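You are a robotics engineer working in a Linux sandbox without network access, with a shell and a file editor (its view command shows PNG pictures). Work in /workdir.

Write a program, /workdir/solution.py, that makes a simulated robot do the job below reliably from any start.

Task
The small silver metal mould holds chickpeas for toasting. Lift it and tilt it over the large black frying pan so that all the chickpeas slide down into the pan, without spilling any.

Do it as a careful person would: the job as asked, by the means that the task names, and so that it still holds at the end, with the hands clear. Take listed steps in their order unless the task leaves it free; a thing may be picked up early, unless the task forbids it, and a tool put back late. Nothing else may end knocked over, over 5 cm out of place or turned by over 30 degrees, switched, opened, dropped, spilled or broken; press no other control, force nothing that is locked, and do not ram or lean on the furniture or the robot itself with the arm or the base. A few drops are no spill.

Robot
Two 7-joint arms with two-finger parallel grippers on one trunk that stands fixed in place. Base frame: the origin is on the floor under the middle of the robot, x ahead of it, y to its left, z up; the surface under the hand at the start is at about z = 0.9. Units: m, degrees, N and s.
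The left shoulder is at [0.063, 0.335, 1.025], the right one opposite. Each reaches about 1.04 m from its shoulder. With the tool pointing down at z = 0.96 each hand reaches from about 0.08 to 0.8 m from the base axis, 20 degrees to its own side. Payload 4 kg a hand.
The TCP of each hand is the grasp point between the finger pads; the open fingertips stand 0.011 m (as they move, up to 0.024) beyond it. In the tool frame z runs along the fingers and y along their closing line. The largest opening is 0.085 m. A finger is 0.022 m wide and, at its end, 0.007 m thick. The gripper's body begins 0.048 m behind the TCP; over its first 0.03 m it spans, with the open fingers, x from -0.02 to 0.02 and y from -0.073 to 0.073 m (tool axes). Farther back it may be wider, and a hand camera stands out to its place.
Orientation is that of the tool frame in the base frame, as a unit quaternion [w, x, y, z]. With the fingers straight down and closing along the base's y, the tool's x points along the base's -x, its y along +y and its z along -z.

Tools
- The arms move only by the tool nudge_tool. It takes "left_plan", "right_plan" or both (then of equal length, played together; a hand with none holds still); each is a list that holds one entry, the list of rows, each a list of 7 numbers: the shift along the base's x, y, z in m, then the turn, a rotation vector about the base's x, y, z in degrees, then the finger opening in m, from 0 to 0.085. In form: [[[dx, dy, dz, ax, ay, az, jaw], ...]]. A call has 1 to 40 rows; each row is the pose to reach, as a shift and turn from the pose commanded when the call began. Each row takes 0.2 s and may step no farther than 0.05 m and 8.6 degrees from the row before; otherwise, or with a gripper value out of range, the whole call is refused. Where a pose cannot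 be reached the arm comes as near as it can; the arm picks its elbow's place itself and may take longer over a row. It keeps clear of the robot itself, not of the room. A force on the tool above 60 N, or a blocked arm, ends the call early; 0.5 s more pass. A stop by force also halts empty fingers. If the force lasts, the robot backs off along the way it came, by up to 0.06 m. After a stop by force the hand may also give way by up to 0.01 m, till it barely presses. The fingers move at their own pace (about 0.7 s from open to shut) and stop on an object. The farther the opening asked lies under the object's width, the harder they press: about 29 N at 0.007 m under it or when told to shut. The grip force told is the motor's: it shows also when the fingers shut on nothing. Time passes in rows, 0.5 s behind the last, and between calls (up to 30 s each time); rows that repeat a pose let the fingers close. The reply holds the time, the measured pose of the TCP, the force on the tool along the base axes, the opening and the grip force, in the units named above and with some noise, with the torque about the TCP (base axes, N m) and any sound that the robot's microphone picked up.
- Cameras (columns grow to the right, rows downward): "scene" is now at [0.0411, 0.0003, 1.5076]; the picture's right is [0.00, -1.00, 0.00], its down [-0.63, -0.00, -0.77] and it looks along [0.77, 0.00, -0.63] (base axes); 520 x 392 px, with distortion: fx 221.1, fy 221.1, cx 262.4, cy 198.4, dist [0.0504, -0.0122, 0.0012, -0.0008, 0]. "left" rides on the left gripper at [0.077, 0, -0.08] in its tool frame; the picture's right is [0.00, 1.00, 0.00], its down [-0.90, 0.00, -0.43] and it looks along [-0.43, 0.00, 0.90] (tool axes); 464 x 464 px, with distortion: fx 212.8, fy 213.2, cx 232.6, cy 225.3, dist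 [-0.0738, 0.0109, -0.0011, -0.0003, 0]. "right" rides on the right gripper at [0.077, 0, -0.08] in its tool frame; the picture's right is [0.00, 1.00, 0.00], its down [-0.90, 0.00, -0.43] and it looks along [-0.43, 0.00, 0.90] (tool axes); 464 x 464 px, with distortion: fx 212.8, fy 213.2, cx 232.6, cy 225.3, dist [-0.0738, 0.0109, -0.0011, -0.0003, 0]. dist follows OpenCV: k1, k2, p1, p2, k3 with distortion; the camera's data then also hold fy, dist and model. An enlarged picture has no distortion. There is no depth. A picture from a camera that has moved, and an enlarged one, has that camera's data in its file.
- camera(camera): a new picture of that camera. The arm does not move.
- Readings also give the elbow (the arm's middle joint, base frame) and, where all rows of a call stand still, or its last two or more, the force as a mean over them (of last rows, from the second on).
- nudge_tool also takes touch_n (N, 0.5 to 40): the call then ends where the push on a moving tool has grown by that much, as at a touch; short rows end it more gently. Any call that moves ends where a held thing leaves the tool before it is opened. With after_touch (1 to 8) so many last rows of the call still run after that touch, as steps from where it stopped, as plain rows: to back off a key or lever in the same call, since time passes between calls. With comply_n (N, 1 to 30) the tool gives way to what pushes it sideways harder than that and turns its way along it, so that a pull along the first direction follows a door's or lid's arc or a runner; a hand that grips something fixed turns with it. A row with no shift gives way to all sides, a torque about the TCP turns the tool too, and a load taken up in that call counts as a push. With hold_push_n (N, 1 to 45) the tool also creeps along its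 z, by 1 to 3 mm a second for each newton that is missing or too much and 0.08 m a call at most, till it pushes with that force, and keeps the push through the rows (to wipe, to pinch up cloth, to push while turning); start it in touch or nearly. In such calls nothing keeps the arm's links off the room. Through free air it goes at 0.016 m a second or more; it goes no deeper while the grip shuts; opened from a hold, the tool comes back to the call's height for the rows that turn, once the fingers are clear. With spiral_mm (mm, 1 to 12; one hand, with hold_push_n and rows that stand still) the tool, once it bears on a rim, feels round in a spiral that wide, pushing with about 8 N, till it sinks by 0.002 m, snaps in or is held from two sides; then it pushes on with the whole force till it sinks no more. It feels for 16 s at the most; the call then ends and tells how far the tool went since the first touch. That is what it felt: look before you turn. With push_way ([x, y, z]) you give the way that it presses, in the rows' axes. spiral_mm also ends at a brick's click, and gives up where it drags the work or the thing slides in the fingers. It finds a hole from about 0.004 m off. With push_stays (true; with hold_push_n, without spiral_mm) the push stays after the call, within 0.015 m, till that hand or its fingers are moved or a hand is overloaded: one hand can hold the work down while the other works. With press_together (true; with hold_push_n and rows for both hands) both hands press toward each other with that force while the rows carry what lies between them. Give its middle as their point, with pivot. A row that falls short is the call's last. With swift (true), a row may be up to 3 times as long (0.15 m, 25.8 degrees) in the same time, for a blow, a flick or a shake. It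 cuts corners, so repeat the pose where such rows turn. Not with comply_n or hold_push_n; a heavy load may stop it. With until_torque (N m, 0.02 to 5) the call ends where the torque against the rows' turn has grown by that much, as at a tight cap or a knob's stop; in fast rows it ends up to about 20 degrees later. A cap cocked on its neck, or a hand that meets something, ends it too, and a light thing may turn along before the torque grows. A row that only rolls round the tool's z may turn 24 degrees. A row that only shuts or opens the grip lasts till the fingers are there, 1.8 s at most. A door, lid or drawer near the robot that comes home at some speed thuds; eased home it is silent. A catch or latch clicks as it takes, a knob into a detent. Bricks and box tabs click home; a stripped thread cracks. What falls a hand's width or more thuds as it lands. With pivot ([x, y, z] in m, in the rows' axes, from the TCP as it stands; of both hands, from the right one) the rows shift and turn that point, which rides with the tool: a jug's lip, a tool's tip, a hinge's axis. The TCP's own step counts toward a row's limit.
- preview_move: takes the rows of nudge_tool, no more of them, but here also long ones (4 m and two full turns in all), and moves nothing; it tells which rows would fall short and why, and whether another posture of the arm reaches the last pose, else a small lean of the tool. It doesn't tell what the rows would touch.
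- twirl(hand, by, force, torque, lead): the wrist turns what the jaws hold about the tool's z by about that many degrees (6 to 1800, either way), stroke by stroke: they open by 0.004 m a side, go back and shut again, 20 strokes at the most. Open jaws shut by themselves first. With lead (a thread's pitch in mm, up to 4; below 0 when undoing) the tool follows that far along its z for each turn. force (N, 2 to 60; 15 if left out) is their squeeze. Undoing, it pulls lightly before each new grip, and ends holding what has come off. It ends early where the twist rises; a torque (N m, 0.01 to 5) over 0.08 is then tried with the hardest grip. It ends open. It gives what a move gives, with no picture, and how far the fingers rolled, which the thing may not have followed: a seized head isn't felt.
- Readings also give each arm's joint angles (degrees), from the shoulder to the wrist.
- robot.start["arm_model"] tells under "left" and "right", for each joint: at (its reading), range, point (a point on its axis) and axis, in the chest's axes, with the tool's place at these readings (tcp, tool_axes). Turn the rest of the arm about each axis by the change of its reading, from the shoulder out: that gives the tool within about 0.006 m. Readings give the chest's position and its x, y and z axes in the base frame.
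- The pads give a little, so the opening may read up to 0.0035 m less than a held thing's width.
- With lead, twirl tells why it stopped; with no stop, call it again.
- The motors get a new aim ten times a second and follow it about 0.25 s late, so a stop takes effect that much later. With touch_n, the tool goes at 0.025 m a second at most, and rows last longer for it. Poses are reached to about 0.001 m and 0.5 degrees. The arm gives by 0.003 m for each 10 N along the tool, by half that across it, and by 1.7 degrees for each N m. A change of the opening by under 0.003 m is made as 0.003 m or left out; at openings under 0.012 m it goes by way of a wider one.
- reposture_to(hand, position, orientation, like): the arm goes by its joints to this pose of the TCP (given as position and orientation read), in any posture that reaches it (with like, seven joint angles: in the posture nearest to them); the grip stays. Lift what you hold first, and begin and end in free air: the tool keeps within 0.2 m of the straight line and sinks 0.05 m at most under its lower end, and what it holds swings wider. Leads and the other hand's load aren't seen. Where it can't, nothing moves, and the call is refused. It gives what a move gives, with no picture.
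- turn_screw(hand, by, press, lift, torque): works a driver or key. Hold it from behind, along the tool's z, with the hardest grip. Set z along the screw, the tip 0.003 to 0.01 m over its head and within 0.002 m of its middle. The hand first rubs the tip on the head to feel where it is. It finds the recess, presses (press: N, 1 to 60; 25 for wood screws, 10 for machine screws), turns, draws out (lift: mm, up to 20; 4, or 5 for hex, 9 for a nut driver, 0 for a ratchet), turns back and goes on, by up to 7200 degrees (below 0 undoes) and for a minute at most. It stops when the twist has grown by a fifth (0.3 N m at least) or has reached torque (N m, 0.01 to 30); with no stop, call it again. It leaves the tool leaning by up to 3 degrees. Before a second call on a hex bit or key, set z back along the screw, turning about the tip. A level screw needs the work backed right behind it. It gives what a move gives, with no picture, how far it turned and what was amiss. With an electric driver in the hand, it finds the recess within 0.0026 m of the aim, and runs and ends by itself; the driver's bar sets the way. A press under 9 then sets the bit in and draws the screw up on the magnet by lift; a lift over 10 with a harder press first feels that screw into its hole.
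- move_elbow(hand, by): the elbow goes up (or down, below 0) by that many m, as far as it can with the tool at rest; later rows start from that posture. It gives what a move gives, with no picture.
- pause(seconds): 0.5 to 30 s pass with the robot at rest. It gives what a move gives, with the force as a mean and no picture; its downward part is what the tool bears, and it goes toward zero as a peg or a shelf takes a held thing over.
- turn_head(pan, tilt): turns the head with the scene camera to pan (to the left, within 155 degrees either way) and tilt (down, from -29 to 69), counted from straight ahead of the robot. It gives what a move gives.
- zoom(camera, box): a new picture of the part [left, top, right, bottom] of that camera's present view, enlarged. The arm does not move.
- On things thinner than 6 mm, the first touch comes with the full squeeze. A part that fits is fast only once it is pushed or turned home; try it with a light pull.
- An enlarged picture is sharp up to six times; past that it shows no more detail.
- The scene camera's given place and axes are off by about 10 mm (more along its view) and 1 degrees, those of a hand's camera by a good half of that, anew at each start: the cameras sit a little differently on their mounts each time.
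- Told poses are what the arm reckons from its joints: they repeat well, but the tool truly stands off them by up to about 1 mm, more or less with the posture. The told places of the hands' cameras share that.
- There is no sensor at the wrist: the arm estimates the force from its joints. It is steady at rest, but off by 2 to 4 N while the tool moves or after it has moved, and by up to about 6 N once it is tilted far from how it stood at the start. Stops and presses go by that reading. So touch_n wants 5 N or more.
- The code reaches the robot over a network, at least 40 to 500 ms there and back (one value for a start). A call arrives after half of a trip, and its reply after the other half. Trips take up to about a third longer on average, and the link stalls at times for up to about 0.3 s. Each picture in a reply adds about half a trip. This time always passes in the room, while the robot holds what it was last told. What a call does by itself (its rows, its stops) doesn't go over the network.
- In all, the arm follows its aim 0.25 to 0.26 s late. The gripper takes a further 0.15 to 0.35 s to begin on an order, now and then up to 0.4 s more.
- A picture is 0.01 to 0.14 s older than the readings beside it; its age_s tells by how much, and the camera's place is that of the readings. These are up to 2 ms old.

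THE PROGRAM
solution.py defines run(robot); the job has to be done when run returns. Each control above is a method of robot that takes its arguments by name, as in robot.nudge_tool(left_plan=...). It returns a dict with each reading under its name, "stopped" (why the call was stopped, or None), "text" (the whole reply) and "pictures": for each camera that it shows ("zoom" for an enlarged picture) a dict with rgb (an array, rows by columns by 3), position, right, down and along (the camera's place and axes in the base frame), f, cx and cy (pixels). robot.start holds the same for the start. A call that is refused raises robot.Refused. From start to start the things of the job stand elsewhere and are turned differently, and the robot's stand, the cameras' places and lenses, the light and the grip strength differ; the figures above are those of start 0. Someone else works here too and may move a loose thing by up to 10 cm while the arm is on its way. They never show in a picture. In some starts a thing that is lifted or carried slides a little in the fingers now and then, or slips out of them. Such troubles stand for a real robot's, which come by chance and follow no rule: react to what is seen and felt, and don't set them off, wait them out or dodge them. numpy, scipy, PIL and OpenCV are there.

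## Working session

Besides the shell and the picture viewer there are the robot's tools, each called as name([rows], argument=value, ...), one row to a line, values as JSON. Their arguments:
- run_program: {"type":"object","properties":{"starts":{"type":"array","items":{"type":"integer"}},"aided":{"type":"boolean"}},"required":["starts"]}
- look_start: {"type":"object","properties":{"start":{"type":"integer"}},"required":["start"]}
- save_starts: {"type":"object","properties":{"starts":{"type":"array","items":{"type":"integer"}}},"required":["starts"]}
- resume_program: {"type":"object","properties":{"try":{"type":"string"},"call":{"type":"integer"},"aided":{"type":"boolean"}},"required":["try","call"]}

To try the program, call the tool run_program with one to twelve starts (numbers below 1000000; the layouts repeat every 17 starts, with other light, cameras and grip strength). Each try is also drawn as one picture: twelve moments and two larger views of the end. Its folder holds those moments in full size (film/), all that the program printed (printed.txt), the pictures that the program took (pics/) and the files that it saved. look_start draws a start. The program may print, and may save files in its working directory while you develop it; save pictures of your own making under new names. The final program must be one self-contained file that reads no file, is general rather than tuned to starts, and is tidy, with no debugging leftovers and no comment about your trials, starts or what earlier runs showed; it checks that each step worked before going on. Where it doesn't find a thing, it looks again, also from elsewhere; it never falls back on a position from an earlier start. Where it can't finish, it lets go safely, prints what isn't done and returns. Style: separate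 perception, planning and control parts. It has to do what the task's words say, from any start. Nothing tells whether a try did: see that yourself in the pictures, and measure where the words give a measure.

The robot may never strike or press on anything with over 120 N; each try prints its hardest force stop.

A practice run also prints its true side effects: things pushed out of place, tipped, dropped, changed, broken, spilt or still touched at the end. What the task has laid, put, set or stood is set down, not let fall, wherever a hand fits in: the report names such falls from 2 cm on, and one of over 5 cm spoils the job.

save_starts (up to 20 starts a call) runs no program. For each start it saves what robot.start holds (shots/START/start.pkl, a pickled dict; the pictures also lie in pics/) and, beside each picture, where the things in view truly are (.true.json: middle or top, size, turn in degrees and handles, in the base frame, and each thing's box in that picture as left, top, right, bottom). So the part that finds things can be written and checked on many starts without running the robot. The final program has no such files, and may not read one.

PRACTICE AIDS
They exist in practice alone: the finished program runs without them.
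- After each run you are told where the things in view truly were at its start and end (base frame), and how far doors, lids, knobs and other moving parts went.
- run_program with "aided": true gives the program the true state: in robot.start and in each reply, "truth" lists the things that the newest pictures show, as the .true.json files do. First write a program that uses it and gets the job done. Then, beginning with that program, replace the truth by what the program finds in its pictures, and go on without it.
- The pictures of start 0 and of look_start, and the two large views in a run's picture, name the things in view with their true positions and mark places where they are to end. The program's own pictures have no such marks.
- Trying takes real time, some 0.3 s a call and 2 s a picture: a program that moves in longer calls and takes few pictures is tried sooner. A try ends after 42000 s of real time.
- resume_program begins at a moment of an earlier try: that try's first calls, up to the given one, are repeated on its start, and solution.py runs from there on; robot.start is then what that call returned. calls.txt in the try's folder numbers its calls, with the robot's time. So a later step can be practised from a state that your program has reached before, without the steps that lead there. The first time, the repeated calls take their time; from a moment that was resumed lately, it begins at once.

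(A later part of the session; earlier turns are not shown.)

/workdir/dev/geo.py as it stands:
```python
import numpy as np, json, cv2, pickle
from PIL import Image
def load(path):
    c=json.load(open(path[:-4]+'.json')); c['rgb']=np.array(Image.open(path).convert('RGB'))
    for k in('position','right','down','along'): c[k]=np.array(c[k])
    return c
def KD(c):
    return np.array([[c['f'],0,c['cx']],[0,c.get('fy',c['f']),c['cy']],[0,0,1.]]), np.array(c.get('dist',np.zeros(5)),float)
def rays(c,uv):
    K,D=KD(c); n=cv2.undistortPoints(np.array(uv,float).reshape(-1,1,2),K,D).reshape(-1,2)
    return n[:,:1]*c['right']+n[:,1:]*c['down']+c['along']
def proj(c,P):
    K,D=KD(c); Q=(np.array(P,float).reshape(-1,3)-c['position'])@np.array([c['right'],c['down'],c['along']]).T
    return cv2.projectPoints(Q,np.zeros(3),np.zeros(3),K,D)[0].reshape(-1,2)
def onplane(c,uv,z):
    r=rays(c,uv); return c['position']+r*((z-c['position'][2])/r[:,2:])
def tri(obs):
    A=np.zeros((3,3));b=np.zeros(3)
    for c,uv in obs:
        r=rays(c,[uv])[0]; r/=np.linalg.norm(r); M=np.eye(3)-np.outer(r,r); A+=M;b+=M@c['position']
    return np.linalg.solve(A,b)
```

```bash
cd /workdir && sed -n 1,420p dev/v8.py
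```

```text
"""Pours the chickpeas from the small metal mould into the frying pan.

The head camera finds the rims of mould and pan, and the left hand's camera measures them.
The left hand takes the mould from the side, under its rim, rolls it over with its lip just inside
the pan, stands it back where it was and looks whether it is empty.
Lengths are in metres and angles in degrees, in the base frame unless said otherwise.
"""
from collections import namedtuple

import cv2
import numpy as np
from scipy.ndimage import gaussian_filter1d
from scipy.optimize import least_squares
from scipy.spatial.transform import Rotation

Vessel = namedtuple("Vessel", "name radius height height_doubt thin_rim least_score")
Rim = namedtuple("Rim", "centre radius")
Pose = namedtuple("Pose", "position axes")
Lie = namedtuple("Lie", "middle heading tilt")

HAND = "left"
UP = np.array([0.0, 0.0, 1.0])
COUNTER_Z = 0.9
MOULD = Vessel("mould", radius=0.038, height=0.049, height_doubt=0.002, thin_rim=False, least_score=0.6)
PAN = Vessel("pan", radius=0.148, height=0.057, height_doubt=0.004, thin_rim=True, least_score=0.3)
MOULD_BASE_RADIUS = 0.026
# On its side, the mould's axis leans so far from upright, and its middle lies so high.
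LYING_TILT, LYING_Z = 82, COUNTER_Z + 0.029
CHICKPEA_AREA = 1.5e-4


class Setback(Exception):
    """A step did not work; the job can be taken up again after a new look."""


class GiveUp(Exception):
    """The job cannot be finished."""


class NotSeen(GiveUp):
    """A thing is not to be seen, however the head is turned."""


# ---------------------------------------------------------------------------- perception

HEAD_POSES = [(0, 42), (30, 42), (-30, 42), (0, 58), (0, 28)]
WORK_AREA_MIDDLE, WORK_AREA_REACH = (0.65, 0.05), (0.4, 0.65)
MOUNT_DOUBT = np.array([0.005] * 3 + [0.009] * 3)


class View:
    """A picture with its camera; mount is the camera's shift and turn (rad) from its told place."""

    def __init__(self, picture, mount=(0.0,) * 6):
        self.rgb = np.asarray(picture["rgb"], np.float32)
        self.position = np.array(picture["position"], float)
        self.axes = np.array([picture["right"], picture["down"], picture["along"]], float)
        self.focal = np.array([picture["f"], picture.get("fy", picture["f"])], float)
        self.middle = np.array([picture["cx"], picture["cy"]], float)
        self.distortion = picture.get("dist", (0.0,) * 5)
        self.size = np.array(self.rgb.shape[1::-1])
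        self.mount = np.array(mount)

    def placement(self, mount):
        return self.position + mount[:3] @ self.axes, Rotation.from_rotvec(mount[3:]).as_matrix() @ self.axes

    def sight_lines(self, points):
        position, axes = self.placement(self.mount)
        return (points - position) @ axes.T

    def project(self, points):
        """The pixels of the points, and whether each lies in the picture."""
        local = self.sight_lines(points)
        x, y = np.moveaxis(np.clip(local[..., :2] / np.maximum(local[..., 2:], 1e-3), -1.6, 1.6), -1, 0)
        k1, k2, p1, p2, k3 = self.distortion
        r2 = x * x + y * y
        gain = 1 + r2 * (k1 + r2 * (k2 + r2 * k3))
        bent = np.stack([x * gain + 2 * p1 * x * y + p2 * (r2 + 2 * x * x),
                         y * gain + 2 * p2 * x * y + p1 * (r2 + 2 * y * y)], -1)
        pixels = bent * self.focal + self.middle
        seen = (local[..., 2] > 0.02) & (r2 < 2.5) & np.all((pixels > 1) & (pixels < self.size - 2), -1)
        return pixels.astype(np.float32), seen

    def sample(self, points):
        pixels, seen = self.project(points)
        return cv2.remap(self.rgb, pixels, None, cv2.INTER_LINEAR, borderMode=cv2.BORDER_REPLICATE), seen

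    def pixel_size(self, point):
        return np.linalg.norm(point - self.position) / self.focal[0]


def level_distance(a, b):
    return np.linalg.norm((a - b)[..., :2], axis=-1)


def at_height(point, z):
    return np.array([point[0], point[1], z])


def level_grid(centre, reach, step):
    ticks = [np.arange(-int(r / step), int(r / step) + 1) * step for r in np.broadcast_to(reach, 2)]
    x, y = np.meshgrid(*ticks, indexing="ij")
    return centre + np.dstack([x, y, np.zeros_like(x)])


def brightness(rgb):
    return np.log(rgb.mean(-1) + 12)


def yellowness(rgb):
    return np.log(rgb[..., :2].mean(-1) + 10) - np.log(rgb[..., 2] + 10)


def colour_cast(view):
    """The yellowness of what is grey or white, as most of a kitchen is."""
    rgb = cv2.GaussianBlur(view.rgb, (0, 0), 2)[::4, ::4]
    grey = rgb.mean(-1)
    usable = (grey >= np.median(grey)) & (rgb.max(-1) < 245)
    return np.median(yellowness(rgb)[usable]) if usable.any() else 0.0


def slopes(image):
    """The picture's gradient, as complex numbers."""
    blurred = cv2.GaussianBlur(image, (0, 0), 0.8)
    return (cv2.Sobel(blurred, -1, 0, 1) + 1j * cv2.Sobel(blurred, -1, 1, 0)) / 8


def correlate(field, pattern):
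    """How well a complex pattern agrees with a complex field, at each of its places."""
    return sum(cv2.filter2D(np.float32(part(field)), -1, np.float32(part(pattern)), borderType=cv2.BORDER_CONSTANT)
               for part in (np.real, np.imag))


def find_rims(view, vessel, around, reach, count=1):
    """The best (score, rim) matches within reach of a point, seen on the level plane through it.

    The score is the share of the circle along which an edge runs.
    """
    step = max(vessel.radius / 45, 0.6 * view.pixel_size(around))
    grid = level_grid(around, np.add(reach, 1.2 * vessel.radius), step)
    rgb, seen = view.sample(grid)
    slope = slopes(brightness(rgb)) * seen
    edges = slope ** 2 / (np.abs(slope) ** 2 + 0.02 ** 2)
    ticks = np.arange(-int(1.2 * vessel.radius / step), int(1.2 * vessel.radius / step) + 1)
    offsets = ticks[:, None] + 1j * ticks
    radii = vessel.radius * np.linspace(0.91, 1.09, 7)
    scores = []
    for radius in radii:
        band = np.exp(-0.5 * (np.abs(offsets) - radius / step) ** 2)
        scores.append(correlate(edges, band / band.sum() * np.exp(2j * np.angle(offsets))))
    score, size = np.max(scores, 0), np.argmax(scores, 0)
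    score[np.any(np.abs(grid - around)[..., :2] > reach, -1)] = -1
    matches = []
    for _ in range(count):
        best = np.unravel_index(np.argmax(score), score.shape)
        matches.append((float(score[best]), Rim(grid[best], radii[size[best]])))
        score[level_distance(grid, grid[best]) < vessel.radius] = -1
    return matches


def find_rim(view, vessel, around, reach):
    """The vessel's rim near a point, or None."""
    score, rim = find_rims(view, vessel, around, reach)[0]
    return rim if score >= vessel.least_score else None


def trace_rim(view, vessel, rim):
    """Sight lines, in the camera's axes, to the points of the edge that runs along a rough rim."""
    pixel = view.pixel_size(rim.centre)
    angles = np.linspace(0, 2 * np.pi, 240, endpoint=False)
    spokes = np.column_stack([np.cos(angles), np.sin(angles), np.zeros_like(angles)])
    radii = rim.radius + np.linspace(-1, 1, 41) * max(3 * pixel, 0.06 * vessel.radius)
    points = rim.centre + spokes[:, None] * radii[:, None]
    rgb, seen = view.sample(points)
    grey = gaussian_filter1d(brightness(rgb), 1, axis=0, mode="wrap")
    blur = 0.6 * pixel / (radii[1] - radii[0])
    if vessel.thin_rim:
        strength = -gaussian_filter1d(grey, blur, order=2, mode="nearest") * blur ** 2
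    else:
        strength = np.abs(gaussian_filter1d(grey, blur, order=1, mode="nearest")) * blur
    peak = strength.argmax(1)
    keep = seen.all(1) & (peak > 2) & (peak < len(radii) - 3) & (strength.max(1) > 0.02)
    return view.sight_lines(points[keep, peak[keep]])


def fit_rim(vessel, sightings, mount, calibrate):
    """Fits one level circle to the rims in (view, rough rim) pairs from the hand's camera.

    With calibrate, the camera's mounting error is fitted too. Gives the rim, that error and the
    share of the edge points that agree with the fit.
    """
    traces = [(view, trace_rim(view, vessel, rim), view.pixel_size(rim.centre)) for view, rim in sightings]
    usual = np.array([COUNTER_Z + vessel.height, vessel.radius])
    doubt = np.array([vessel.height_doubt, 0.02 * vessel.radius])

    def misses_px(x):
        misses = []
        for view, lines, pixel in traces:
            position, axes = view.placement(x[4:] if calibrate else mount)
            rays = lines @ axes
            hits = position + rays * ((x[2] - position[2]) / rays[:, 2:])
            misses.append((level_distance(hits, x[:3]) - x[3]) / pixel)
        return np.concatenate(misses)

    def residuals(x):
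        miss = misses_px(x)
        priors = [(x[2:4] - usual) / doubt] + ([x[4:] / MOUNT_DOUBT] if calibrate else [])
        return np.concatenate([0.3 * miss / (1 + miss ** 2) ** 0.35, *priors])

    rough = sightings[-1][1]
    x = least_squares(residuals, np.r_[rough.centre, rough.radius, mount if calibrate else []], x_scale=0.001).x
    misses = misses_px(x)
    return Rim(x[:3], x[3]), (x[4:] if calibrate else mount), np.sum(np.abs(misses) < 1.5) / max(len(misses), 60)


def mould_outline(heading, tilt):
    """Points of rim and base about the mould's middle, with its mouth tilted towards the heading."""
    angles = np.linspace(0, 2 * np.pi, 32, endpoint=False)
    ring = np.column_stack([np.cos(angles), np.sin(angles), np.zeros_like(angles)])
    half = MOULD.height / 2 * UP
    turn = Rotation.from_euler("ZY", [heading, tilt], degrees=True)
    return turn.apply(np.vstack([MOULD.radius * ring + half, MOULD_BASE_RADIUS * ring - half]))


def find_fallen_mould(view, around, reach):
    """How the mould lies near a point, on its side or upside down, or None.

    It is known by the share of its outline along which bright metal meets the darker counter.
    """
    around = at_height(around, LYING_Z)
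    step = max(0.001, 0.6 * view.pixel_size(around))
    half = int(0.08 / step)
    grid = level_grid(around, reach + half * step, step)
    rgb, seen = view.sample(grid)
    slope = slopes(brightness(rgb)) * seen
    edges = slope / np.sqrt(np.abs(slope) ** 2 + 0.04 ** 2)
    matches = []
    for heading, tilt in [(0, 180)] + [(heading, LYING_TILT) for heading in range(0, 360, 4)]:
        rays = around + mould_outline(heading, tilt) - view.position
        shadow = view.position + rays * (LYING_Z - view.position[2]) / rays[:, 2:] - around
        shape = np.zeros((2 * half + 1,) * 2, np.float32)
        cv2.fillConvexPoly(shape, cv2.convexHull(np.int32(np.round(shadow[:, 1::-1] / step)) + half), 1)
        outline = slopes(shape)
        score = correlate(edges, outline / np.abs(outline).sum())
        score[level_distance(grid, around) > reach] = -1
        best = np.unravel_index(np.argmax(score), score.shape)
        matches.append((score[best], Lie(grid[best], heading, tilt)))
    score, lie = max(matches, key=lambda match: match[0])
    print(f"debug fallen {score:.2f} {(lie.middle * 1000).round()} {lie.heading} {lie.tilt} down {matches[0][0]:.2f}")
    return lie if score > 0.45 else None


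def chickpeas_within(view, rim):
    """The area of cream colour that is seen through a rim, counted in chickpeas."""
    step = rim.radius / 50
    grid = level_grid(rim.centre, rim.radius, step)
    rgb, seen = view.sample(grid)
    cream = yellowness(cv2.GaussianBlur(rgb, (0, 0), 2)) - colour_cast(view) > 0.065
    inside = seen & (level_distance(grid, rim.centre) < 0.9 * rim.radius)
    return np.sum(cream & inside) * step ** 2 / CHICKPEA_AREA


def is_dark_within(view, rim):
    rgb, _ = view.sample(level_grid(rim.centre, 0.6 * rim.radius, rim.radius / 20))
    return np.median(rgb) < 0.6 * np.percentile(view.rgb, 95)


def new_chickpeas(before, after, pan):
    """Cream patches that have turned up between two like pictures, in chickpeas: in the pan, outside it."""
    step = 0.002
    grid = level_grid(pan.centre, 2.2 * pan.radius, step)
    old, new = (cv2.GaussianBlur(view.sample(grid)[0], (0, 0), 1) for view in (before, after))
    seen = before.project(grid)[1] & after.project(grid)[1]
    gain = brightness(new) - cv2.dilate(brightness(old), np.ones((3, 3)))
    fresh = seen & (gain - np.median(gain[seen]) > 0.5) & (yellowness(new) - colour_cast(after) > 0.04)
    fresh = cv2.morphologyEx(fresh.astype(np.uint8), cv2.MORPH_OPEN, np.ones((3, 3))) > 0
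    inside = level_distance(grid, pan.centre) < pan.radius
    return [np.sum(fresh & part) * step ** 2 / CHICKPEA_AREA for part in (inside, ~inside)]


class Eyes:
    """Takes the pictures, and keeps what is known of the hand camera's mounting error."""

    def __init__(self, robot):
        self.robot = robot
        self.mount = np.zeros(6)
        self.head = None

    def hand_view(self):
        return View(self.robot.camera(camera=HAND)["pictures"][HAND], self.mount)

    def scene_view(self, head):
        if head != self.head:
            self.robot.turn_head(pan=head[0], tilt=head[1])
            self.head = head
        return View(self.robot.camera(camera="scene")["pictures"]["scene"])

    def enlarged(self, scene, rim):
        """A close view of a rim and its surroundings in the present scene view."""
        half_width = np.clip(2.4 * rim.radius / scene.pixel_size(rim.centre), 45, 150)
        half = half_width * scene.size / scene.size[0]
        middle = np.clip(scene.project(rim.centre)[0], half, scene.size - half)
        box = [int(edge) for edge in (*(middle - half), *(middle + half))]
        return View(self.robot.zoom(camera="scene", box=box)["pictures"]["zoom"])

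    def search(self, vessel, looks_right):
        """Looks over the counter for a vessel, with the head turned one way after another."""
        middle = np.array([*WORK_AREA_MIDDLE, COUNTER_Z + vessel.height])
        for head in HEAD_POSES:
            scene = self.scene_view(head)
            for _, candidate in find_rims(scene, vessel, middle, WORK_AREA_REACH, count=3):
                close = self.enlarged(scene, candidate)
                rim = find_rim(close, vessel, candidate.centre, vessel.radius / 2)
                if rim and looks_right(close, rim):
                    return rim, close
        raise NotSeen(f"the {vessel.name} is not to be seen on the counter")

    def search_fallen(self, around):
        """Where a fallen mould lies near a point, or None."""
        for head in HEAD_POSES:
            lie = find_fallen_mould(self.scene_view(head), around, 0.2)
            if lie:
                return lie.middle
        raise NotSeen("the mould is not to be seen on the counter")

    def measure(self, vessel, sightings, calibrate=False):
        rim, mount, agreement = fit_rim(vessel, sightings, self.mount, calibrate)
        if agreement < 0.6 or np.any(np.abs(mount) > 4 * MOUNT_DOUBT):
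            raise Setback(f"the pictures of the {vessel.name} do not agree")
        self.mount = mount
        return rim


# ------------------------------------------------------------------------------ planning

WRIST_BEHIND_TCP = 0.31
WRIST_NEAREST, WRIST_FARTHEST = 0.29, 0.716
# Joint angles of a posture that leaves the last joint room to roll the mould over.
READY_JOINTS = [-42.0, 4.0, 0.0, 116.0, 111.0, -76.0, -63.0]
OVERHAND_JOINTS = [20.0, 5.0, 0.0, 90.0, 0.0, 85.0, 0.0]
HAND_CAMERA = np.array([0.077, 0.0, -0.08])
# So pitched, the hand keeps off the counter while its pads lie wholly under the mould's rim.
GRASP_PITCH, GRASP_UNDER_RIM = 19, 0.022
# The mould tapers and is six-sided; these are its widths where the pads meet it.
ACROSS_FLATS, ACROSS_CORNERS = 0.063, 0.0712
STAND_OFF = 0.075
CARRY_Z = COUNTER_Z + 0.19
# Balls (middle in the tool frame, radius) round the camera, knuckles and fingertips, and the held mould's rim.
HAND_PARTS = [((0.085, 0, -0.096), 0.027), ((0, 0.062, -0.054), 0.009), ((0, -0.062, -0.054), 0.009),
              ((0, 0.036, 0.003), 0.013), ((0, -0.036, 0.003), 0.013), ((0.022, 0, -0.005), MOULD.radius)]
PAN_DEPTH, PAN_FLOOR_RADIUS = 0.048, 0.118
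CLEAR_OF_PAN_WALL, CLEAR_OF_PAN_FLOOR = 0.006, 0.026


def level_way(heading):
    return np.array([np.cos(np.radians(heading)), np.sin(np.radians(heading)), 0.0])


def bearing(origin, point):
    return np.degrees(np.arctan2(point[1] - origin[1], point[0] - origin[0]))


def tool_axes(heading, pitch, roll=0.0):
    """Fingers along the heading and pitched down by so much; with no roll the camera is on top."""
    level = np.column_stack([UP, level_way(-90), level_way(0)])
    return Rotation.from_euler("ZYX", [heading, pitch, roll], degrees=True).as_matrix() @ level


def wrist_distance(shoulder, pose):
    return np.linalg.norm(pose.position - WRIST_BEHIND_TCP * pose.axes[:, 2] - shoulder)


def between(a, b, share):
    turn = Rotation.from_matrix(b.axes @ a.axes.T).as_rotvec()
    return Pose(a.position + share * (b.position - a.position),
                Rotation.from_rotvec(share * turn).as_matrix() @ a.axes)


def difference(a, b):
    """The shift and the turn (a rotation vector) that lead from one pose to another."""
    return b.position - a.position, Rotation.from_matrix(b.axes @ a.axes.T).as_rotvec(degrees=True)


def straight_path(start, goals, step, turn):
    """Poses along straight lines through the goals, at most step and turn apart."""
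    path = []
    for goal in goals:
        shift, rotation = difference(start, goal)
        count = int(max(1, np.ceil(np.linalg.norm(shift) / step), np.ceil(np.linalg.norm(rotation) / turn)))
        path += [between(start, goal, k / count) for k in range(1, count + 1)]
        start = goal
    return path


def swing_aside(pose, shoulder, heading):
    """A path that turns the whole arm about its shoulder till the hand stands at that heading."""
    turns = Rotation.from_rotvec(np.outer(np.linspace(0, heading - bearing(shoulder, pose.position), 17)[1:], UP),
                                 degrees=True).as_matrix()
    return [Pose(shoulder + turn @ (pose.position - shoulder), turn @ pose.axes) for turn in turns]


def ready_pose(shoulder):
    return Pose(shoulder + [0.42, 0, 0.13], tool_axes(-45, 25))


def grasp_pose(centre, heading, back=0.0, up=0.0):
    return Pose(centre - back * level_way(heading) + (up - GRASP_UNDER_RIM) * UP, tool_axes(heading, GRASP_PITCH))


def grasp_heading(shoulder, centre):
    """A heading for the grasp, from which the hand can still turn well to either side."""
    heading = bearing(shoulder, centre) - 10
    for _ in range(100):
        if wrist_distance(shoulder, grasp_pose(centre, heading)) > WRIST_NEAREST:
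            break
        heading -= 1
    return heading - 20


def carrying_pose(shoulder, centre):
```

```bash
cd /workdir && sed -n 420,900p dev/v8.py; echo ------; cat dev/log_tail.py; echo ------; cat dev/tip_tail.py; echo -----; cat dev/hl.sh; cat dev/spread.py
```

```text
def carrying_pose(shoulder, centre):
    return Pose(at_height(centre, CARRY_Z), tool_axes(grasp_heading(shoulder, centre), GRASP_PITCH))


def mould_viewing_poses(centre, heading):
    """Two views with the hand rolled either way, which shows up the camera's mounting error."""
    poses = [tool_axes(heading - 12 * side, 48, 45 * side) for side in (1, -1)]
    return [Pose(centre - 0.13 * axes[:, 2] + 0.01 * UP, axes) for axes in poses]


def overhead_pose(shoulder, point):
    """A pose with the hand's camera straight above the point."""
    axes = tool_axes(grasp_heading(shoulder, point), 58)
    return Pose(point + 0.21 * UP - axes @ HAND_CAMERA, axes)


def overhand_poses(shoulder, lie):
    """The way down to a hold from above, from which a quarter turn of the hand brings the mould's mouth up.

    The first pose is in free air near the robot. The hand leans back where it would not reach otherwise.
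    """
    ahead = bearing(shoulder, lie.middle)
    nominal = tool_axes(lie.heading if lie.tilt == LYING_TILT else ahead + 180, GRASP_PITCH + LYING_TILT)
    for lean in range(0, 25, 4):
        axes = Rotation.from_rotvec(lean * level_way(ahead - 90), degrees=True).as_matrix() @ nominal
        hold = lie.middle + 0.003 * UP
        poses = [Pose(point, axes) for point in (shoulder + 0.33 * level_way(ahead) + 0.08 * UP, hold - 0.075 * axes[:, 2], hold)]
        if wrist_distance(shoulder, poses[1]) < WRIST_FARTHEST:
            return poses
    raise GiveUp("the mould has fallen out of reach")


def heading_for_flats(pinches):
    """The heading at which the pads lie on two flats, as best fits the (heading, gap) pinches so far."""
    headings, gaps = np.transpose(pinches)
    options = headings[0] + np.arange(-36, 24, 0.5)
    off_corner = (headings - options[:, None]) % 60 - 30
    misfit = (ACROSS_CORNERS * np.cos(np.radians(off_corner)) - gaps) ** 2
    return options[np.argmin(misfit @ 3.0 ** np.arange(len(gaps)))]


def lowest_over_pan(pan, point, axes):
    """The lowest height of the TCP above the point at which hand and mould keep clear of pan and chickpeas."""
    heights = []
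    for middle, radius in HAND_PARTS:
        offset = axes @ middle
        outermost = level_distance(point + offset, pan.centre) + radius
        below = np.interp(outermost, [PAN_FLOOR_RADIUS, pan.radius], [CLEAR_OF_PAN_FLOOR - PAN_DEPTH, CLEAR_OF_PAN_WALL])
        heights.append(pan.centre[2] + below + radius - offset[2])
    return max(heights)


class PourPlan:
    """Poses for pouring into a pan by rolling the hand to the right, as low as the hand allows.

    The hand comes straight from the shoulder, so that the wrist passes its stretched posture
    without having to spin; only then does it turn a little, to keep its camera over the pan.
    """

    TURN_IN = 7
    LEANING_ROLL, BRINK_ROLL, POURING_ROLL = 30, 73, 142

    def __init__(self, shoulder, pan):
        self.pan = pan
        ahead = bearing(shoulder, pan.centre) - self.TURN_IN
        beside = pan.centre + 0.23 * pan.radius * level_way(ahead - 90)
        # A steep hand can go lowest; pouring nearer to the robot leaves the reach for it.
        choices = [(0.04, pitch) for pitch in range(40, 33, -1)]
        choices += [(back, 34) for back in np.linspace(0.04, 0.3, 12)]
        choices += [(0.3, pitch) for pitch in range(33, 14, -1)] + [(0.4, 15), (0.5, 15)]
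        for back, self.pitch in choices:
            self.spot = beside - back * pan.radius * level_way(ahead)
            self.heading = bearing(shoulder, self.spot)
            if wrist_distance(shoulder, self.leaning()) < WRIST_FARTHEST:
                return
        raise GiveUp("the pan is out of reach")

    def approach(self):
        return Pose(self.spot - 0.22 * level_way(self.heading) + 0.155 * UP, tool_axes(self.heading, GRASP_PITCH))

    def viewing_poses(self):
        """Two views of the whole rim, with the hand rolled either way."""
        return [Pose(self.spot - back * level_way(self.heading) + 0.17 * UP, tool_axes(self.heading, pitch, roll))
                for back, pitch, roll in ((0.2, 28, -30), (0.1, self.pitch, 45))]

    def upright(self):
        return Pose(self.spot + 0.1 * UP, tool_axes(self.heading, GRASP_PITCH))

    def leaning(self):
        return Pose(self.spot + 0.085 * UP, tool_axes(self.heading, self.pitch, self.LEANING_ROLL))

    def rolled(self, roll, pitch=None):
        turn_in = np.interp(roll, [38, self.BRINK_ROLL], [0, self.TURN_IN])
        axes = tool_axes(self.heading - turn_in, pitch or self.pitch, roll)
        for_base = self.spot[2] + np.interp(roll, [38, self.BRINK_ROLL], [0.075, 0.014])
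        return Pose(at_height(self.spot, max(for_base, lowest_over_pan(self.pan, self.spot, axes))), axes)

    def lowering(self):
        """The way down into the pan, to the tilt at which the chickpeas still just stay in."""
        return [self.rolled(roll) for roll in np.linspace(38, self.BRINK_ROLL, 8)]

    def tipping(self):
        """One brisk turn, in which the chickpeas slide out together instead of falling on one another."""
        return [self.rolled(roll) for roll in np.linspace(self.BRINK_ROLL, self.POURING_ROLL, 4)[1:]]

    def righting(self):
        """The way back to upright, well above the chickpeas that now lie in the pan."""
        poses = [self.rolled(roll) for roll in (self.POURING_ROLL, self.BRINK_ROLL, 38)]
        return [Pose(self.leaning().position, pose.axes) for pose in poses] + [self.leaning(), self.upright()]

    def shaking_out(self):
        """A steeper tilt with short jogs along the mould's axis, for chickpeas that cling."""
        steep = self.rolled(self.POURING_ROLL + 4, min(self.pitch, 22))
        return [steep] + [Pose(steep.position - 0.008 * steep.axes[:, 0], steep.axes), steep] * 4


# ------------------------------------------------------------------------------- control

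JAW_OPEN, SQUEEZE = 0.085, 0.009
MOST_ROWS = 40


class Arm:
    """Moves one arm along paths of poses, and watches that it gets there and keeps its hold."""

    def __init__(self, robot, side):
        self.robot, self.side = robot, side
        chest = np.array(robot.start["chest position"])
        self.shoulder = chest + np.array(robot.start["arm_model"][side]["point"][1]) @ robot.start["chest axes"]
        self.reading = robot.start
        self.aim = self.pose
        self.jaw = JAW_OPEN
        self.holding = False
        self.last_held_at = None

    @property
    def pose(self):
        w, x, y, z = self.reading[f"{self.side}_orientation"]
        return Pose(np.array(self.reading[f"{self.side}_position"]), Rotation.from_quat([x, y, z, w]).as_matrix())

    @property
    def gap(self):
        return self.reading[f"{self.side}_finger_gap"]

    @property
    def joints(self):
        return list(self.reading[f"{self.side}_joint angles"])

    def is_at(self, pose):
        shift, turn = difference(self.pose, pose)
        return np.linalg.norm(shift) < 0.005 and np.linalg.norm(turn) < 3

    def follow(self, path, **options):
        """Plays the path, one pose a row. Tells whether a touch or a force ended it early."""
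        for first in range(0, len(path), MOST_ROWS):
            part = path[first:first + MOST_ROWS]
            rows = [[*map(float, np.concatenate(difference(self.aim, pose))), self.jaw] for pose in part]
            self.reading = self.robot.nudge_tool(**{f"{self.side}_plan": [rows]}, **options)
            if self.holding:
                self.last_held_at = self.pose.position
            stopped, arrived = bool(self.reading["stopped"]), self.is_at(part[-1])
            self.aim = part[-1] if arrived and not stopped else self.pose
            if stopped:
                return True
            if not arrived:
                raise Setback(f"the {self.side} arm falls short of its pose")
        return False

    def move(self, *goals, step=0.03, turn=5.0, **options):
        if self.follow(straight_path(self.aim, goals, step, turn), **options):
            raise Setback(f"the {self.side} arm was stopped: {self.reading['stopped']}")

    def feel_towards(self, goal, force):
        """Creeps towards the goal, and tells whether it has touched something on the way."""
        return self.follow(straight_path(self.aim, [goal], 0.003, 2.0), touch_n=force)

    def rise(self, z):
        if self.aim.position[2] < z:
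            self.move(Pose(at_height(self.aim.position, z), self.aim.axes), step=0.02)

    def reposture(self, pose, joints):
        x, y, z, w = map(float, Rotation.from_matrix(pose.axes).as_quat())
        self.reading = self.robot.reposture_to(hand=self.side, position=pose.position.tolist(),
                                               orientation=[w, x, y, z], like=joints)
        self.aim = self.pose
        if not self.is_at(pose):
            raise Setback(f"the {self.side} arm did not take up its posture")

    def pinch(self, width):
        """Squeezes what is about so wide, and sees that it is there."""
        self.jaw = width - SQUEEZE
        self.follow([self.aim] * 3)
        self.holding = self.gap > self.jaw + 0.0015
        if not self.holding:
            raise Setback("the mould is not between the fingers")

    def carry(self, *goals, **limits):
        """Moves the mould. Where it has slid up between the fingers, they take up the slack."""
        try:
            self.move(*goals, **limits)
        finally:
            if self.gap < self.jaw + SQUEEZE - 0.003:
                self.pinch(self.gap)

    def release(self):
        self.jaw, self.holding = JAW_OPEN, False
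        for _ in range(3):
            self.follow([self.aim] * 2)
            if self.gap > JAW_OPEN - 0.002:
                return
        raise Setback("the fingers do not open")


class Job:
    """The steps of the job, each with its check, and what is known so far."""

    ATTEMPTS = 12

    def __init__(self, robot):
        self.eyes = Eyes(robot)
        self.arm, self.idle_arm = Arm(robot, HAND), Arm(robot, "right")
        self.parking = None
        self.parked = True
        self.mould = None
        self.pan = None
        self.pan_by_head = None
        self.pan_before = None
        self.home = None
        self.heading = None
        self.pours = 0
        self.poured = False
        self.spilt = False
        self.emptied = False
        self.stood_back = False

    def carry_out(self):
        self.clear_the_view()
        self.pan_by_head, self.pan_before = self.eyes.search(PAN, is_dark_within)
        for _ in range(self.ATTEMPTS):
            try:
                self.go_on()
                return
            except Setback as setback:
                print(f"Setback: {setback}.")
                self.back_off()
        raise GiveUp("there were too many setbacks")

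    def go_on(self):
        """Does the steps that are still to do."""
        if not self.arm.holding and self.mould is None:
            self.search_for_mould()
        if self.pan is None:
            self.measure_pan()
        if not self.arm.holding:
            self.pick_up()
        if not self.poured:
            self.pour()
        self.stand_back()
        if not self.emptied:
            self.poured = False
            raise Setback("some chickpeas are still in the mould")

    def back_off(self):
        """Brings the hand straight up into free air; an empty hand opens first."""
        if self.parked:
            return
        try:
            if not self.arm.holding:
                self.arm.release()
                self.arm.rise(self.arm.aim.position[2] + 0.02)
            self.arm.rise(CARRY_Z)
        except Setback as setback:
            print(f"Setback while backing off: {setback}.")

    def clear_the_view(self):
        for arm, heading in ((self.idle_arm, -45), (self.arm, 45)):
            arm.move(*swing_aside(arm.aim, arm.shoulder, heading), step=0.045, turn=8)
        self.parking = self.arm.aim, self.arm.joints

    def is_the_mould(self, view, rim):
        return self.poured or chickpeas_within(view, rim) > 1

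    def search_for_mould(self):
        """Finds the mould with the head camera, with the arm out of the way; a fallen one is picked up."""
        ready = ready_pose(self.arm.shoulder)
        if not self.parked:
            self.arm.move(ready)
            self.arm.reposture(*self.parking)
            self.parked = True
        try:
            standing, fallen_at = self.eyes.search(MOULD, self.is_the_mould)[0], None
        except NotSeen:
            if self.arm.last_held_at is None:
                raise
            standing, fallen_at = None, self.eyes.search_fallen(self.arm.last_held_at)
        self.arm.reposture(ready, READY_JOINTS)
        self.mould, self.parked = standing, False
        if standing is None:
            self.pick_up_fallen(fallen_at)

    def pick_up_fallen(self, place):
        """Takes a fallen mould from above and gives it a quarter turn; an upturned one needs this twice."""
        print("The mould has fallen over; picking it up.")
        self.spilt, self.poured = self.spilt or not self.poured, True
        ready = ready_pose(self.arm.shoulder)
        self.arm.move(overhead_pose(self.arm.shoulder, place), turn=7)
        lie = find_fallen_mould(self.eyes.hand_view(), place, 0.08)
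        if lie is None:
            raise Setback("the hand's camera does not see the fallen mould")
        turning, above, hold = overhand_poses(self.arm.shoulder, lie)
        self.arm.move(ready, turn=7)
        self.arm.reposture(turning, OVERHAND_JOINTS)
        try:
            self.arm.move(Pose(at_height(above.position, above.position[2] + 0.03), above.axes), above)
            self.arm.move(hold, step=0.01, touch_n=10)
            self.arm.pinch(ACROSS_FLATS)
        finally:
            if not self.arm.holding:
                self.arm.release()
            self.arm.move(above, turning, step=0.025)
            self.arm.reposture(ready, READY_JOINTS)
        self.arm.carry(ready)

    def sight_mould(self, tolerance):
        """A view of the mould and its rim in it; it has to be where it is expected."""
        view, expected = self.eyes.hand_view(), self.mould.centre
        rim = find_rim(view, MOULD, expected, 0.14)
        if rim is None or level_distance(rim.centre, expected) > tolerance:
            self.mould = rim if rim and self.is_the_mould(view, rim) else None
            raise Setback("the mould is not where it was expected")
        self.mould = rim
        return view, rim

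    def reach_round_mould(self):
        """Measures the mould ever more closely while the open fingers come to lie either side of it."""
        self.heading = grasp_heading(self.arm.shoulder, self.mould.centre)
        sightings = []
        for pose, tolerance in zip(mould_viewing_poses(self.mould.centre, self.heading), (0.06, 0.025)):
            self.arm.move(pose, turn=7)
            sightings.append(self.sight_mould(tolerance))
        self.mould = self.eyes.measure(MOULD, sightings, calibrate=True)
        for up, options in ((0.08, {"turn": 7}), (0.0, {"step": 0.01, "touch_n": 12})):
            self.arm.move(grasp_pose(self.mould.centre, self.heading, STAND_OFF, up), **options)
            sightings.append(self.sight_mould(0.008))
            self.mould = self.eyes.measure(MOULD, sightings, calibrate=True)
        self.arm.move(grasp_pose(self.mould.centre, self.heading), step=0.01)
        height = self.mould.centre[2]
        self.mould = self.eyes.measure(MOULD, [self.sight_mould(0.007)])
        self.mould = self.mould._replace(centre=at_height(self.mould.centre, height))

    def take_hold(self):
        """Pinches the mould under its rim, and turns round it till the pads lie on two of its flats."""
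        pinches = []
        for tries_left in range(4, -1, -1):
            self.arm.move(grasp_pose(self.mould.centre, self.heading), step=0.005, turn=4)
            self.arm.pinch(ACROSS_FLATS)
            if self.arm.gap < ACROSS_FLATS + 0.0012 or not tries_left:
                return
            pinches.append((self.heading, self.arm.gap))
            self.arm.release()
            self.heading = heading_for_flats(pinches)

    def pick_up(self):
        self.reach_round_mould()
        self.take_hold()
        place, self.mould, self.stood_back = self.mould.centre, None, False
        if self.home is None:
            self.home = place
        self.arm.carry(grasp_pose(place, self.heading, up=0.02), step=0.01)
        self.arm.carry(carrying_pose(self.arm.shoulder, place), step=0.02)

    def measure_pan(self):
        """Measures the pan's rim with the empty hand, whose camera a held mould would half cover."""
        rim, _ = self.eyes.search(PAN, is_dark_within)
        plan, sightings = PourPlan(self.arm.shoulder, rim), []
        self.arm.move(plan.approach(), step=0.04, turn=7)
        for pose in plan.viewing_poses():
            self.arm.move(pose, turn=8)
            view = self.eyes.hand_view()
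            sightings.append((view, find_rim(view, PAN, rim.centre, 0.12)))
        self.pan_by_head, _ = self.eyes.search(PAN, is_dark_within)
        self.arm.move(plan.approach(), ready_pose(self.arm.shoulder), step=0.04, turn=7)
        if any(rim is None for _, rim in sightings):
            raise Setback("the hand's camera does not see the pan where it was expected")
        self.pan = self.eyes.measure(PAN, sightings, calibrate=True)

    def pan_has_moved(self):
        """Looks for the pan with the head camera, and shifts its measured rim along if it has moved."""
        rim, _ = self.eyes.search(PAN, is_dark_within)
        shift = rim.centre - self.pan_by_head.centre
        if np.linalg.norm(shift) < 0.01:
            return False
        self.pan, self.pan_by_head = self.pan._replace(centre=self.pan.centre + shift), rim
        return True

    def bring_over_pan(self):
        self.pan_has_moved()
        plan = PourPlan(self.arm.shoulder, self.pan)
        self.arm.carry(plan.approach(), turn=4)
        self.arm.carry(plan.upright(), plan.leaning(), step=0.025)
        if self.pan_has_moved():
            raise Setback("the pan is not where it was expected")
        return plan

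    def pour(self):
        """Tips the mould over in the pan; if it was tipped before, it is shaken out as well."""
        plan = self.bring_over_pan()
        self.arm.carry(*plan.lowering(), step=0.01, turn=5.5, touch_n=15)
        self.arm.carry(*plan.tipping(), *plan.tipping()[-1:] * 5, turn=25, swift=True)
        if self.pours:
            self.arm.carry(*plan.shaking_out(), step=0.01, turn=4)
        self.pours += 1
        self.poured = True
        self.arm.carry(*plan.righting(), step=0.015, turn=8)
        self.arm.carry(plan.approach())

    def stand_back(self):
        """Stands the mould on the place that it came from, lets go and looks into it."""
        self.arm.rise(CARRY_Z)
        self.heading = grasp_heading(self.arm.shoulder, self.home)
        self.arm.carry(carrying_pose(self.arm.shoulder, self.home), turn=4)
        self.arm.carry(grasp_pose(self.home, self.heading, up=0.025), step=0.02)
        for _ in range(3):
            self.arm.feel_towards(grasp_pose(self.home, self.heading, up=-0.003), force=6)
            if self.arm.pose.position[2] < self.home[2] - GRASP_UNDER_RIM + 0.006:
                break
        self.arm.release()
        self.mould = Rim(self.home, MOULD.radius)
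        self.arm.move(grasp_pose(self.home, self.heading, back=0.03, up=0.085), step=0.015)
        self.emptied = chickpeas_within(*self.sight_mould(0.04)) < 0.5
        self.stood_back = True
        self.arm.rise(CARRY_Z)

    def withdraw(self):
        """Leaves the mould standing if it is still held, and takes the hand away."""
        if self.arm.holding:
            self.stand_back()
        self.back_off()
        if not self.parked:
            self.arm.move(ready_pose(self.arm.shoulder))

    def report(self):
        if not self.emptied:
            print("Not done: the chickpeas have not all been poured.")
        if self.spilt:
            print("Not done: the mould fell over before it was poured.")
        if self.home is not None and not self.stood_back:
            print("Not done: the mould has not been seen standing in its place again.")
        if self.pours:
            pan, view = self.eyes.search(PAN, is_dark_within)
            inside, outside = new_chickpeas(self.pan_before, view, pan)
            print(f"debug {inside:.1f} {outside:.2f}")
            if inside < 1:
                print("Not done: no chickpeas are seen in the pan.")
            elif outside > 0.7:
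                print("The chickpeas are poured, but some seem to lie outside the pan.")
            elif self.emptied:
                print("The mould is empty and the chickpeas lie in the pan.")


def run(robot):
    job = Job(robot)
    for part in (job.carry_out, job.withdraw, job.report):
        try:
            part()
        except (GiveUp, Setback, robot.Refused) as trouble:
            print(f"Could not go on: {trouble}.")
------


_follow=Arm.follow; _out=open('out.txt','w')
def _logged(self,path,**o):
    try: return _follow(self,path,**o)
    finally:
        t=[t for t in self.reading.get('truth',[]) if t['name']=='flan mould']; P=self.pose
        v=(P.axes.T@(np.array(t[0]['centre'])-P.position)*1000).round() if t else None
        _out.write(f"{self.reading['time_s']:.1f} {self.side[0]} p{(P.position*1000).round()} up{np.degrees(np.arccos(P.axes[2,0])):.0f} jaw{self.jaw*1000:.1f} gap{self.gap*1000:.1f} F{self.reading[self.side+'_gripper_force']:.0f} m{v} t{t[0]['tilt'] if t else None} y{(np.degrees(np.arctan2(P.axes[1,2],P.axes[0,2]))-t[0]['yaw']+30)%60-30 if t else 0:.0f} {self.reading['stopped'] or ''}\n"); _out.flush()
Arm.follow=_logged
------

# practice harness: after the pour the empty mould is let go over the counter in some tilted pose
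_sb=Job.stand_back
def _tip(self):
    if getattr(self,'tipped',False): return _sb(self)
    self.tipped=True; arm=self.arm
    k=int(abs(self.eyes.robot.start['left_position'][0]*1e4+self.eyes.robot.start['right_position'][1]*1e4))
    h=grasp_heading(arm.shoulder,self.home)
    arm.carry(carrying_pose(arm.shoulder,self.home),turn=6)
    pitch,roll,z=MODES[k%len(MODES)]
    print('harness',pitch,roll,z)
    arm.carry(Pose(at_height(self.home,1.06),tool_axes(h,pitch,roll/2)),Pose(at_height(self.home,1.06),tool_axes(h,pitch,roll)),Pose(at_height(self.home,z),tool_axes(h,pitch,roll)),turn=8)
    arm.release(); arm.rise(1.06); arm.move(Pose(at_height(self.home,1.08),tool_axes(h,pitch,roll/2)),carrying_pose(arm.shoulder,self.home),turn=8)
    raise Setback('harness')
Job.stand_back=_tip
MODES=[(60,0,.96),(35,90,.985),(20,175,.995),(45,60,.98),(25,140,.995)]
_ff=Job.pick_up_fallen
def _f(self,place):
    r=self.eyes.robot.camera(camera='scene'); r=self.eyes.robot.turn_head(pan=0,tilt=42); self.eyes.head=(0,42)
    print('truth',[(np.round(t['centre'],3).tolist(),t['tilt'],t['yaw']) for t in r.get('truth',[]) if t['name']=='flan mould'])
    _ff(self,place)
Job.pick_up_fallen=_f
-----
#!/bin/bash
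# usage: hl.sh run start...
r=$1; shift
for s in "$@"; do echo "== $s"; grep -v 'jaw85' /workdir/runs/${r}_start$s/out.txt | sed -E 's/ l p\[[ ]*([-0-9]+)\.[ ]*([-0-9]+)\.[ ]*([-0-9]+)\.\]/ z\3/; s/jaw([0-9]+)\.[0-9] gap/j\1 g/; s/ F[0-9]+//; s/stopped in row ([0-9]+).*/STOP\1/; s/\.\s+/,/g; s/\.\]/]/; s/^([0-9]+)\.[0-9]/\1/; s/ up/ u/' | cut -c1-60 | tr '\n' '|' | sed 's/  */ /g; s/ |/|/g'; echo; done
import sys,glob,json,re,numpy as np,cv2
sys.path.insert(0,'/workdir'); sys.path.insert(0,'/workdir/dev'); sys.dont_write_bytecode=True
import v1 as S
from geo import load
from logs import sheet
ims=[];st=[]
for d in sorted(sys.argv[1:],key=lambda d:(d.split('_start')[0],int(d.split('_start')[1]))):
    best=None
    for f in sorted(glob.glob(d+'/pics/*_zoom.png'))[::-1][:1]:
        v=S.View(load(f)); ray=v.axes[2]+((v.size/2-v.middle)/v.focal)@v.axes[:2]; c=v.position+ray*(.957-v.position[2])/ray[2]
        best=v,S.find_rims(v,S.PAN,c,.1)[0][1]
    v,pan=best; c=S.at_height(pan.centre,.917); step=.001
    g=S.level_grid(c,.2,step); rgb,seen=v.sample(g); b=cv2.GaussianBlur(rgb,(0,0),2)
    r=S.level_distance(g,c); br=S.brightness(b); y=S.yellowness(b)-S.colour_cast(v)
    m=(br>np.median(br[r<.1])+.45)&(y>.04)&(r<.13)
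    m=cv2.morphologyEx(m.astype(np.uint8),cv2.MORPH_OPEN,np.ones((7,7)))>0
    P=(g[m]-c)[:,:2]
    if len(P):
        mid=np.median(P,0); dd=np.linalg.norm(P-mid,axis=1)
        0 and print(d,'n%.1f mid %s max %.0f far %.1f'%(m.sum()/330,(mid*1000).round(),np.sort(dd)[-min(60,len(dd))]*1000,(dd>.06).sum()/300)); st.append((np.sort(dd)[-min(60,len(dd))],(dd>.06).sum()/300))
    im=(255*(v.rgb/255.)**.75).astype(np.uint8).copy(); cv2.putText(im,d.split('start')[-1],(8,32),0,1.1,(255,0,0),2); ims.append(im)
0 and print('mean max %.0f mm, far %.2f'%(np.mean(st,0)[0]*1000,np.mean(st,0)[1]))
sheet(ims,4,400,'/tmp/a.png')
```

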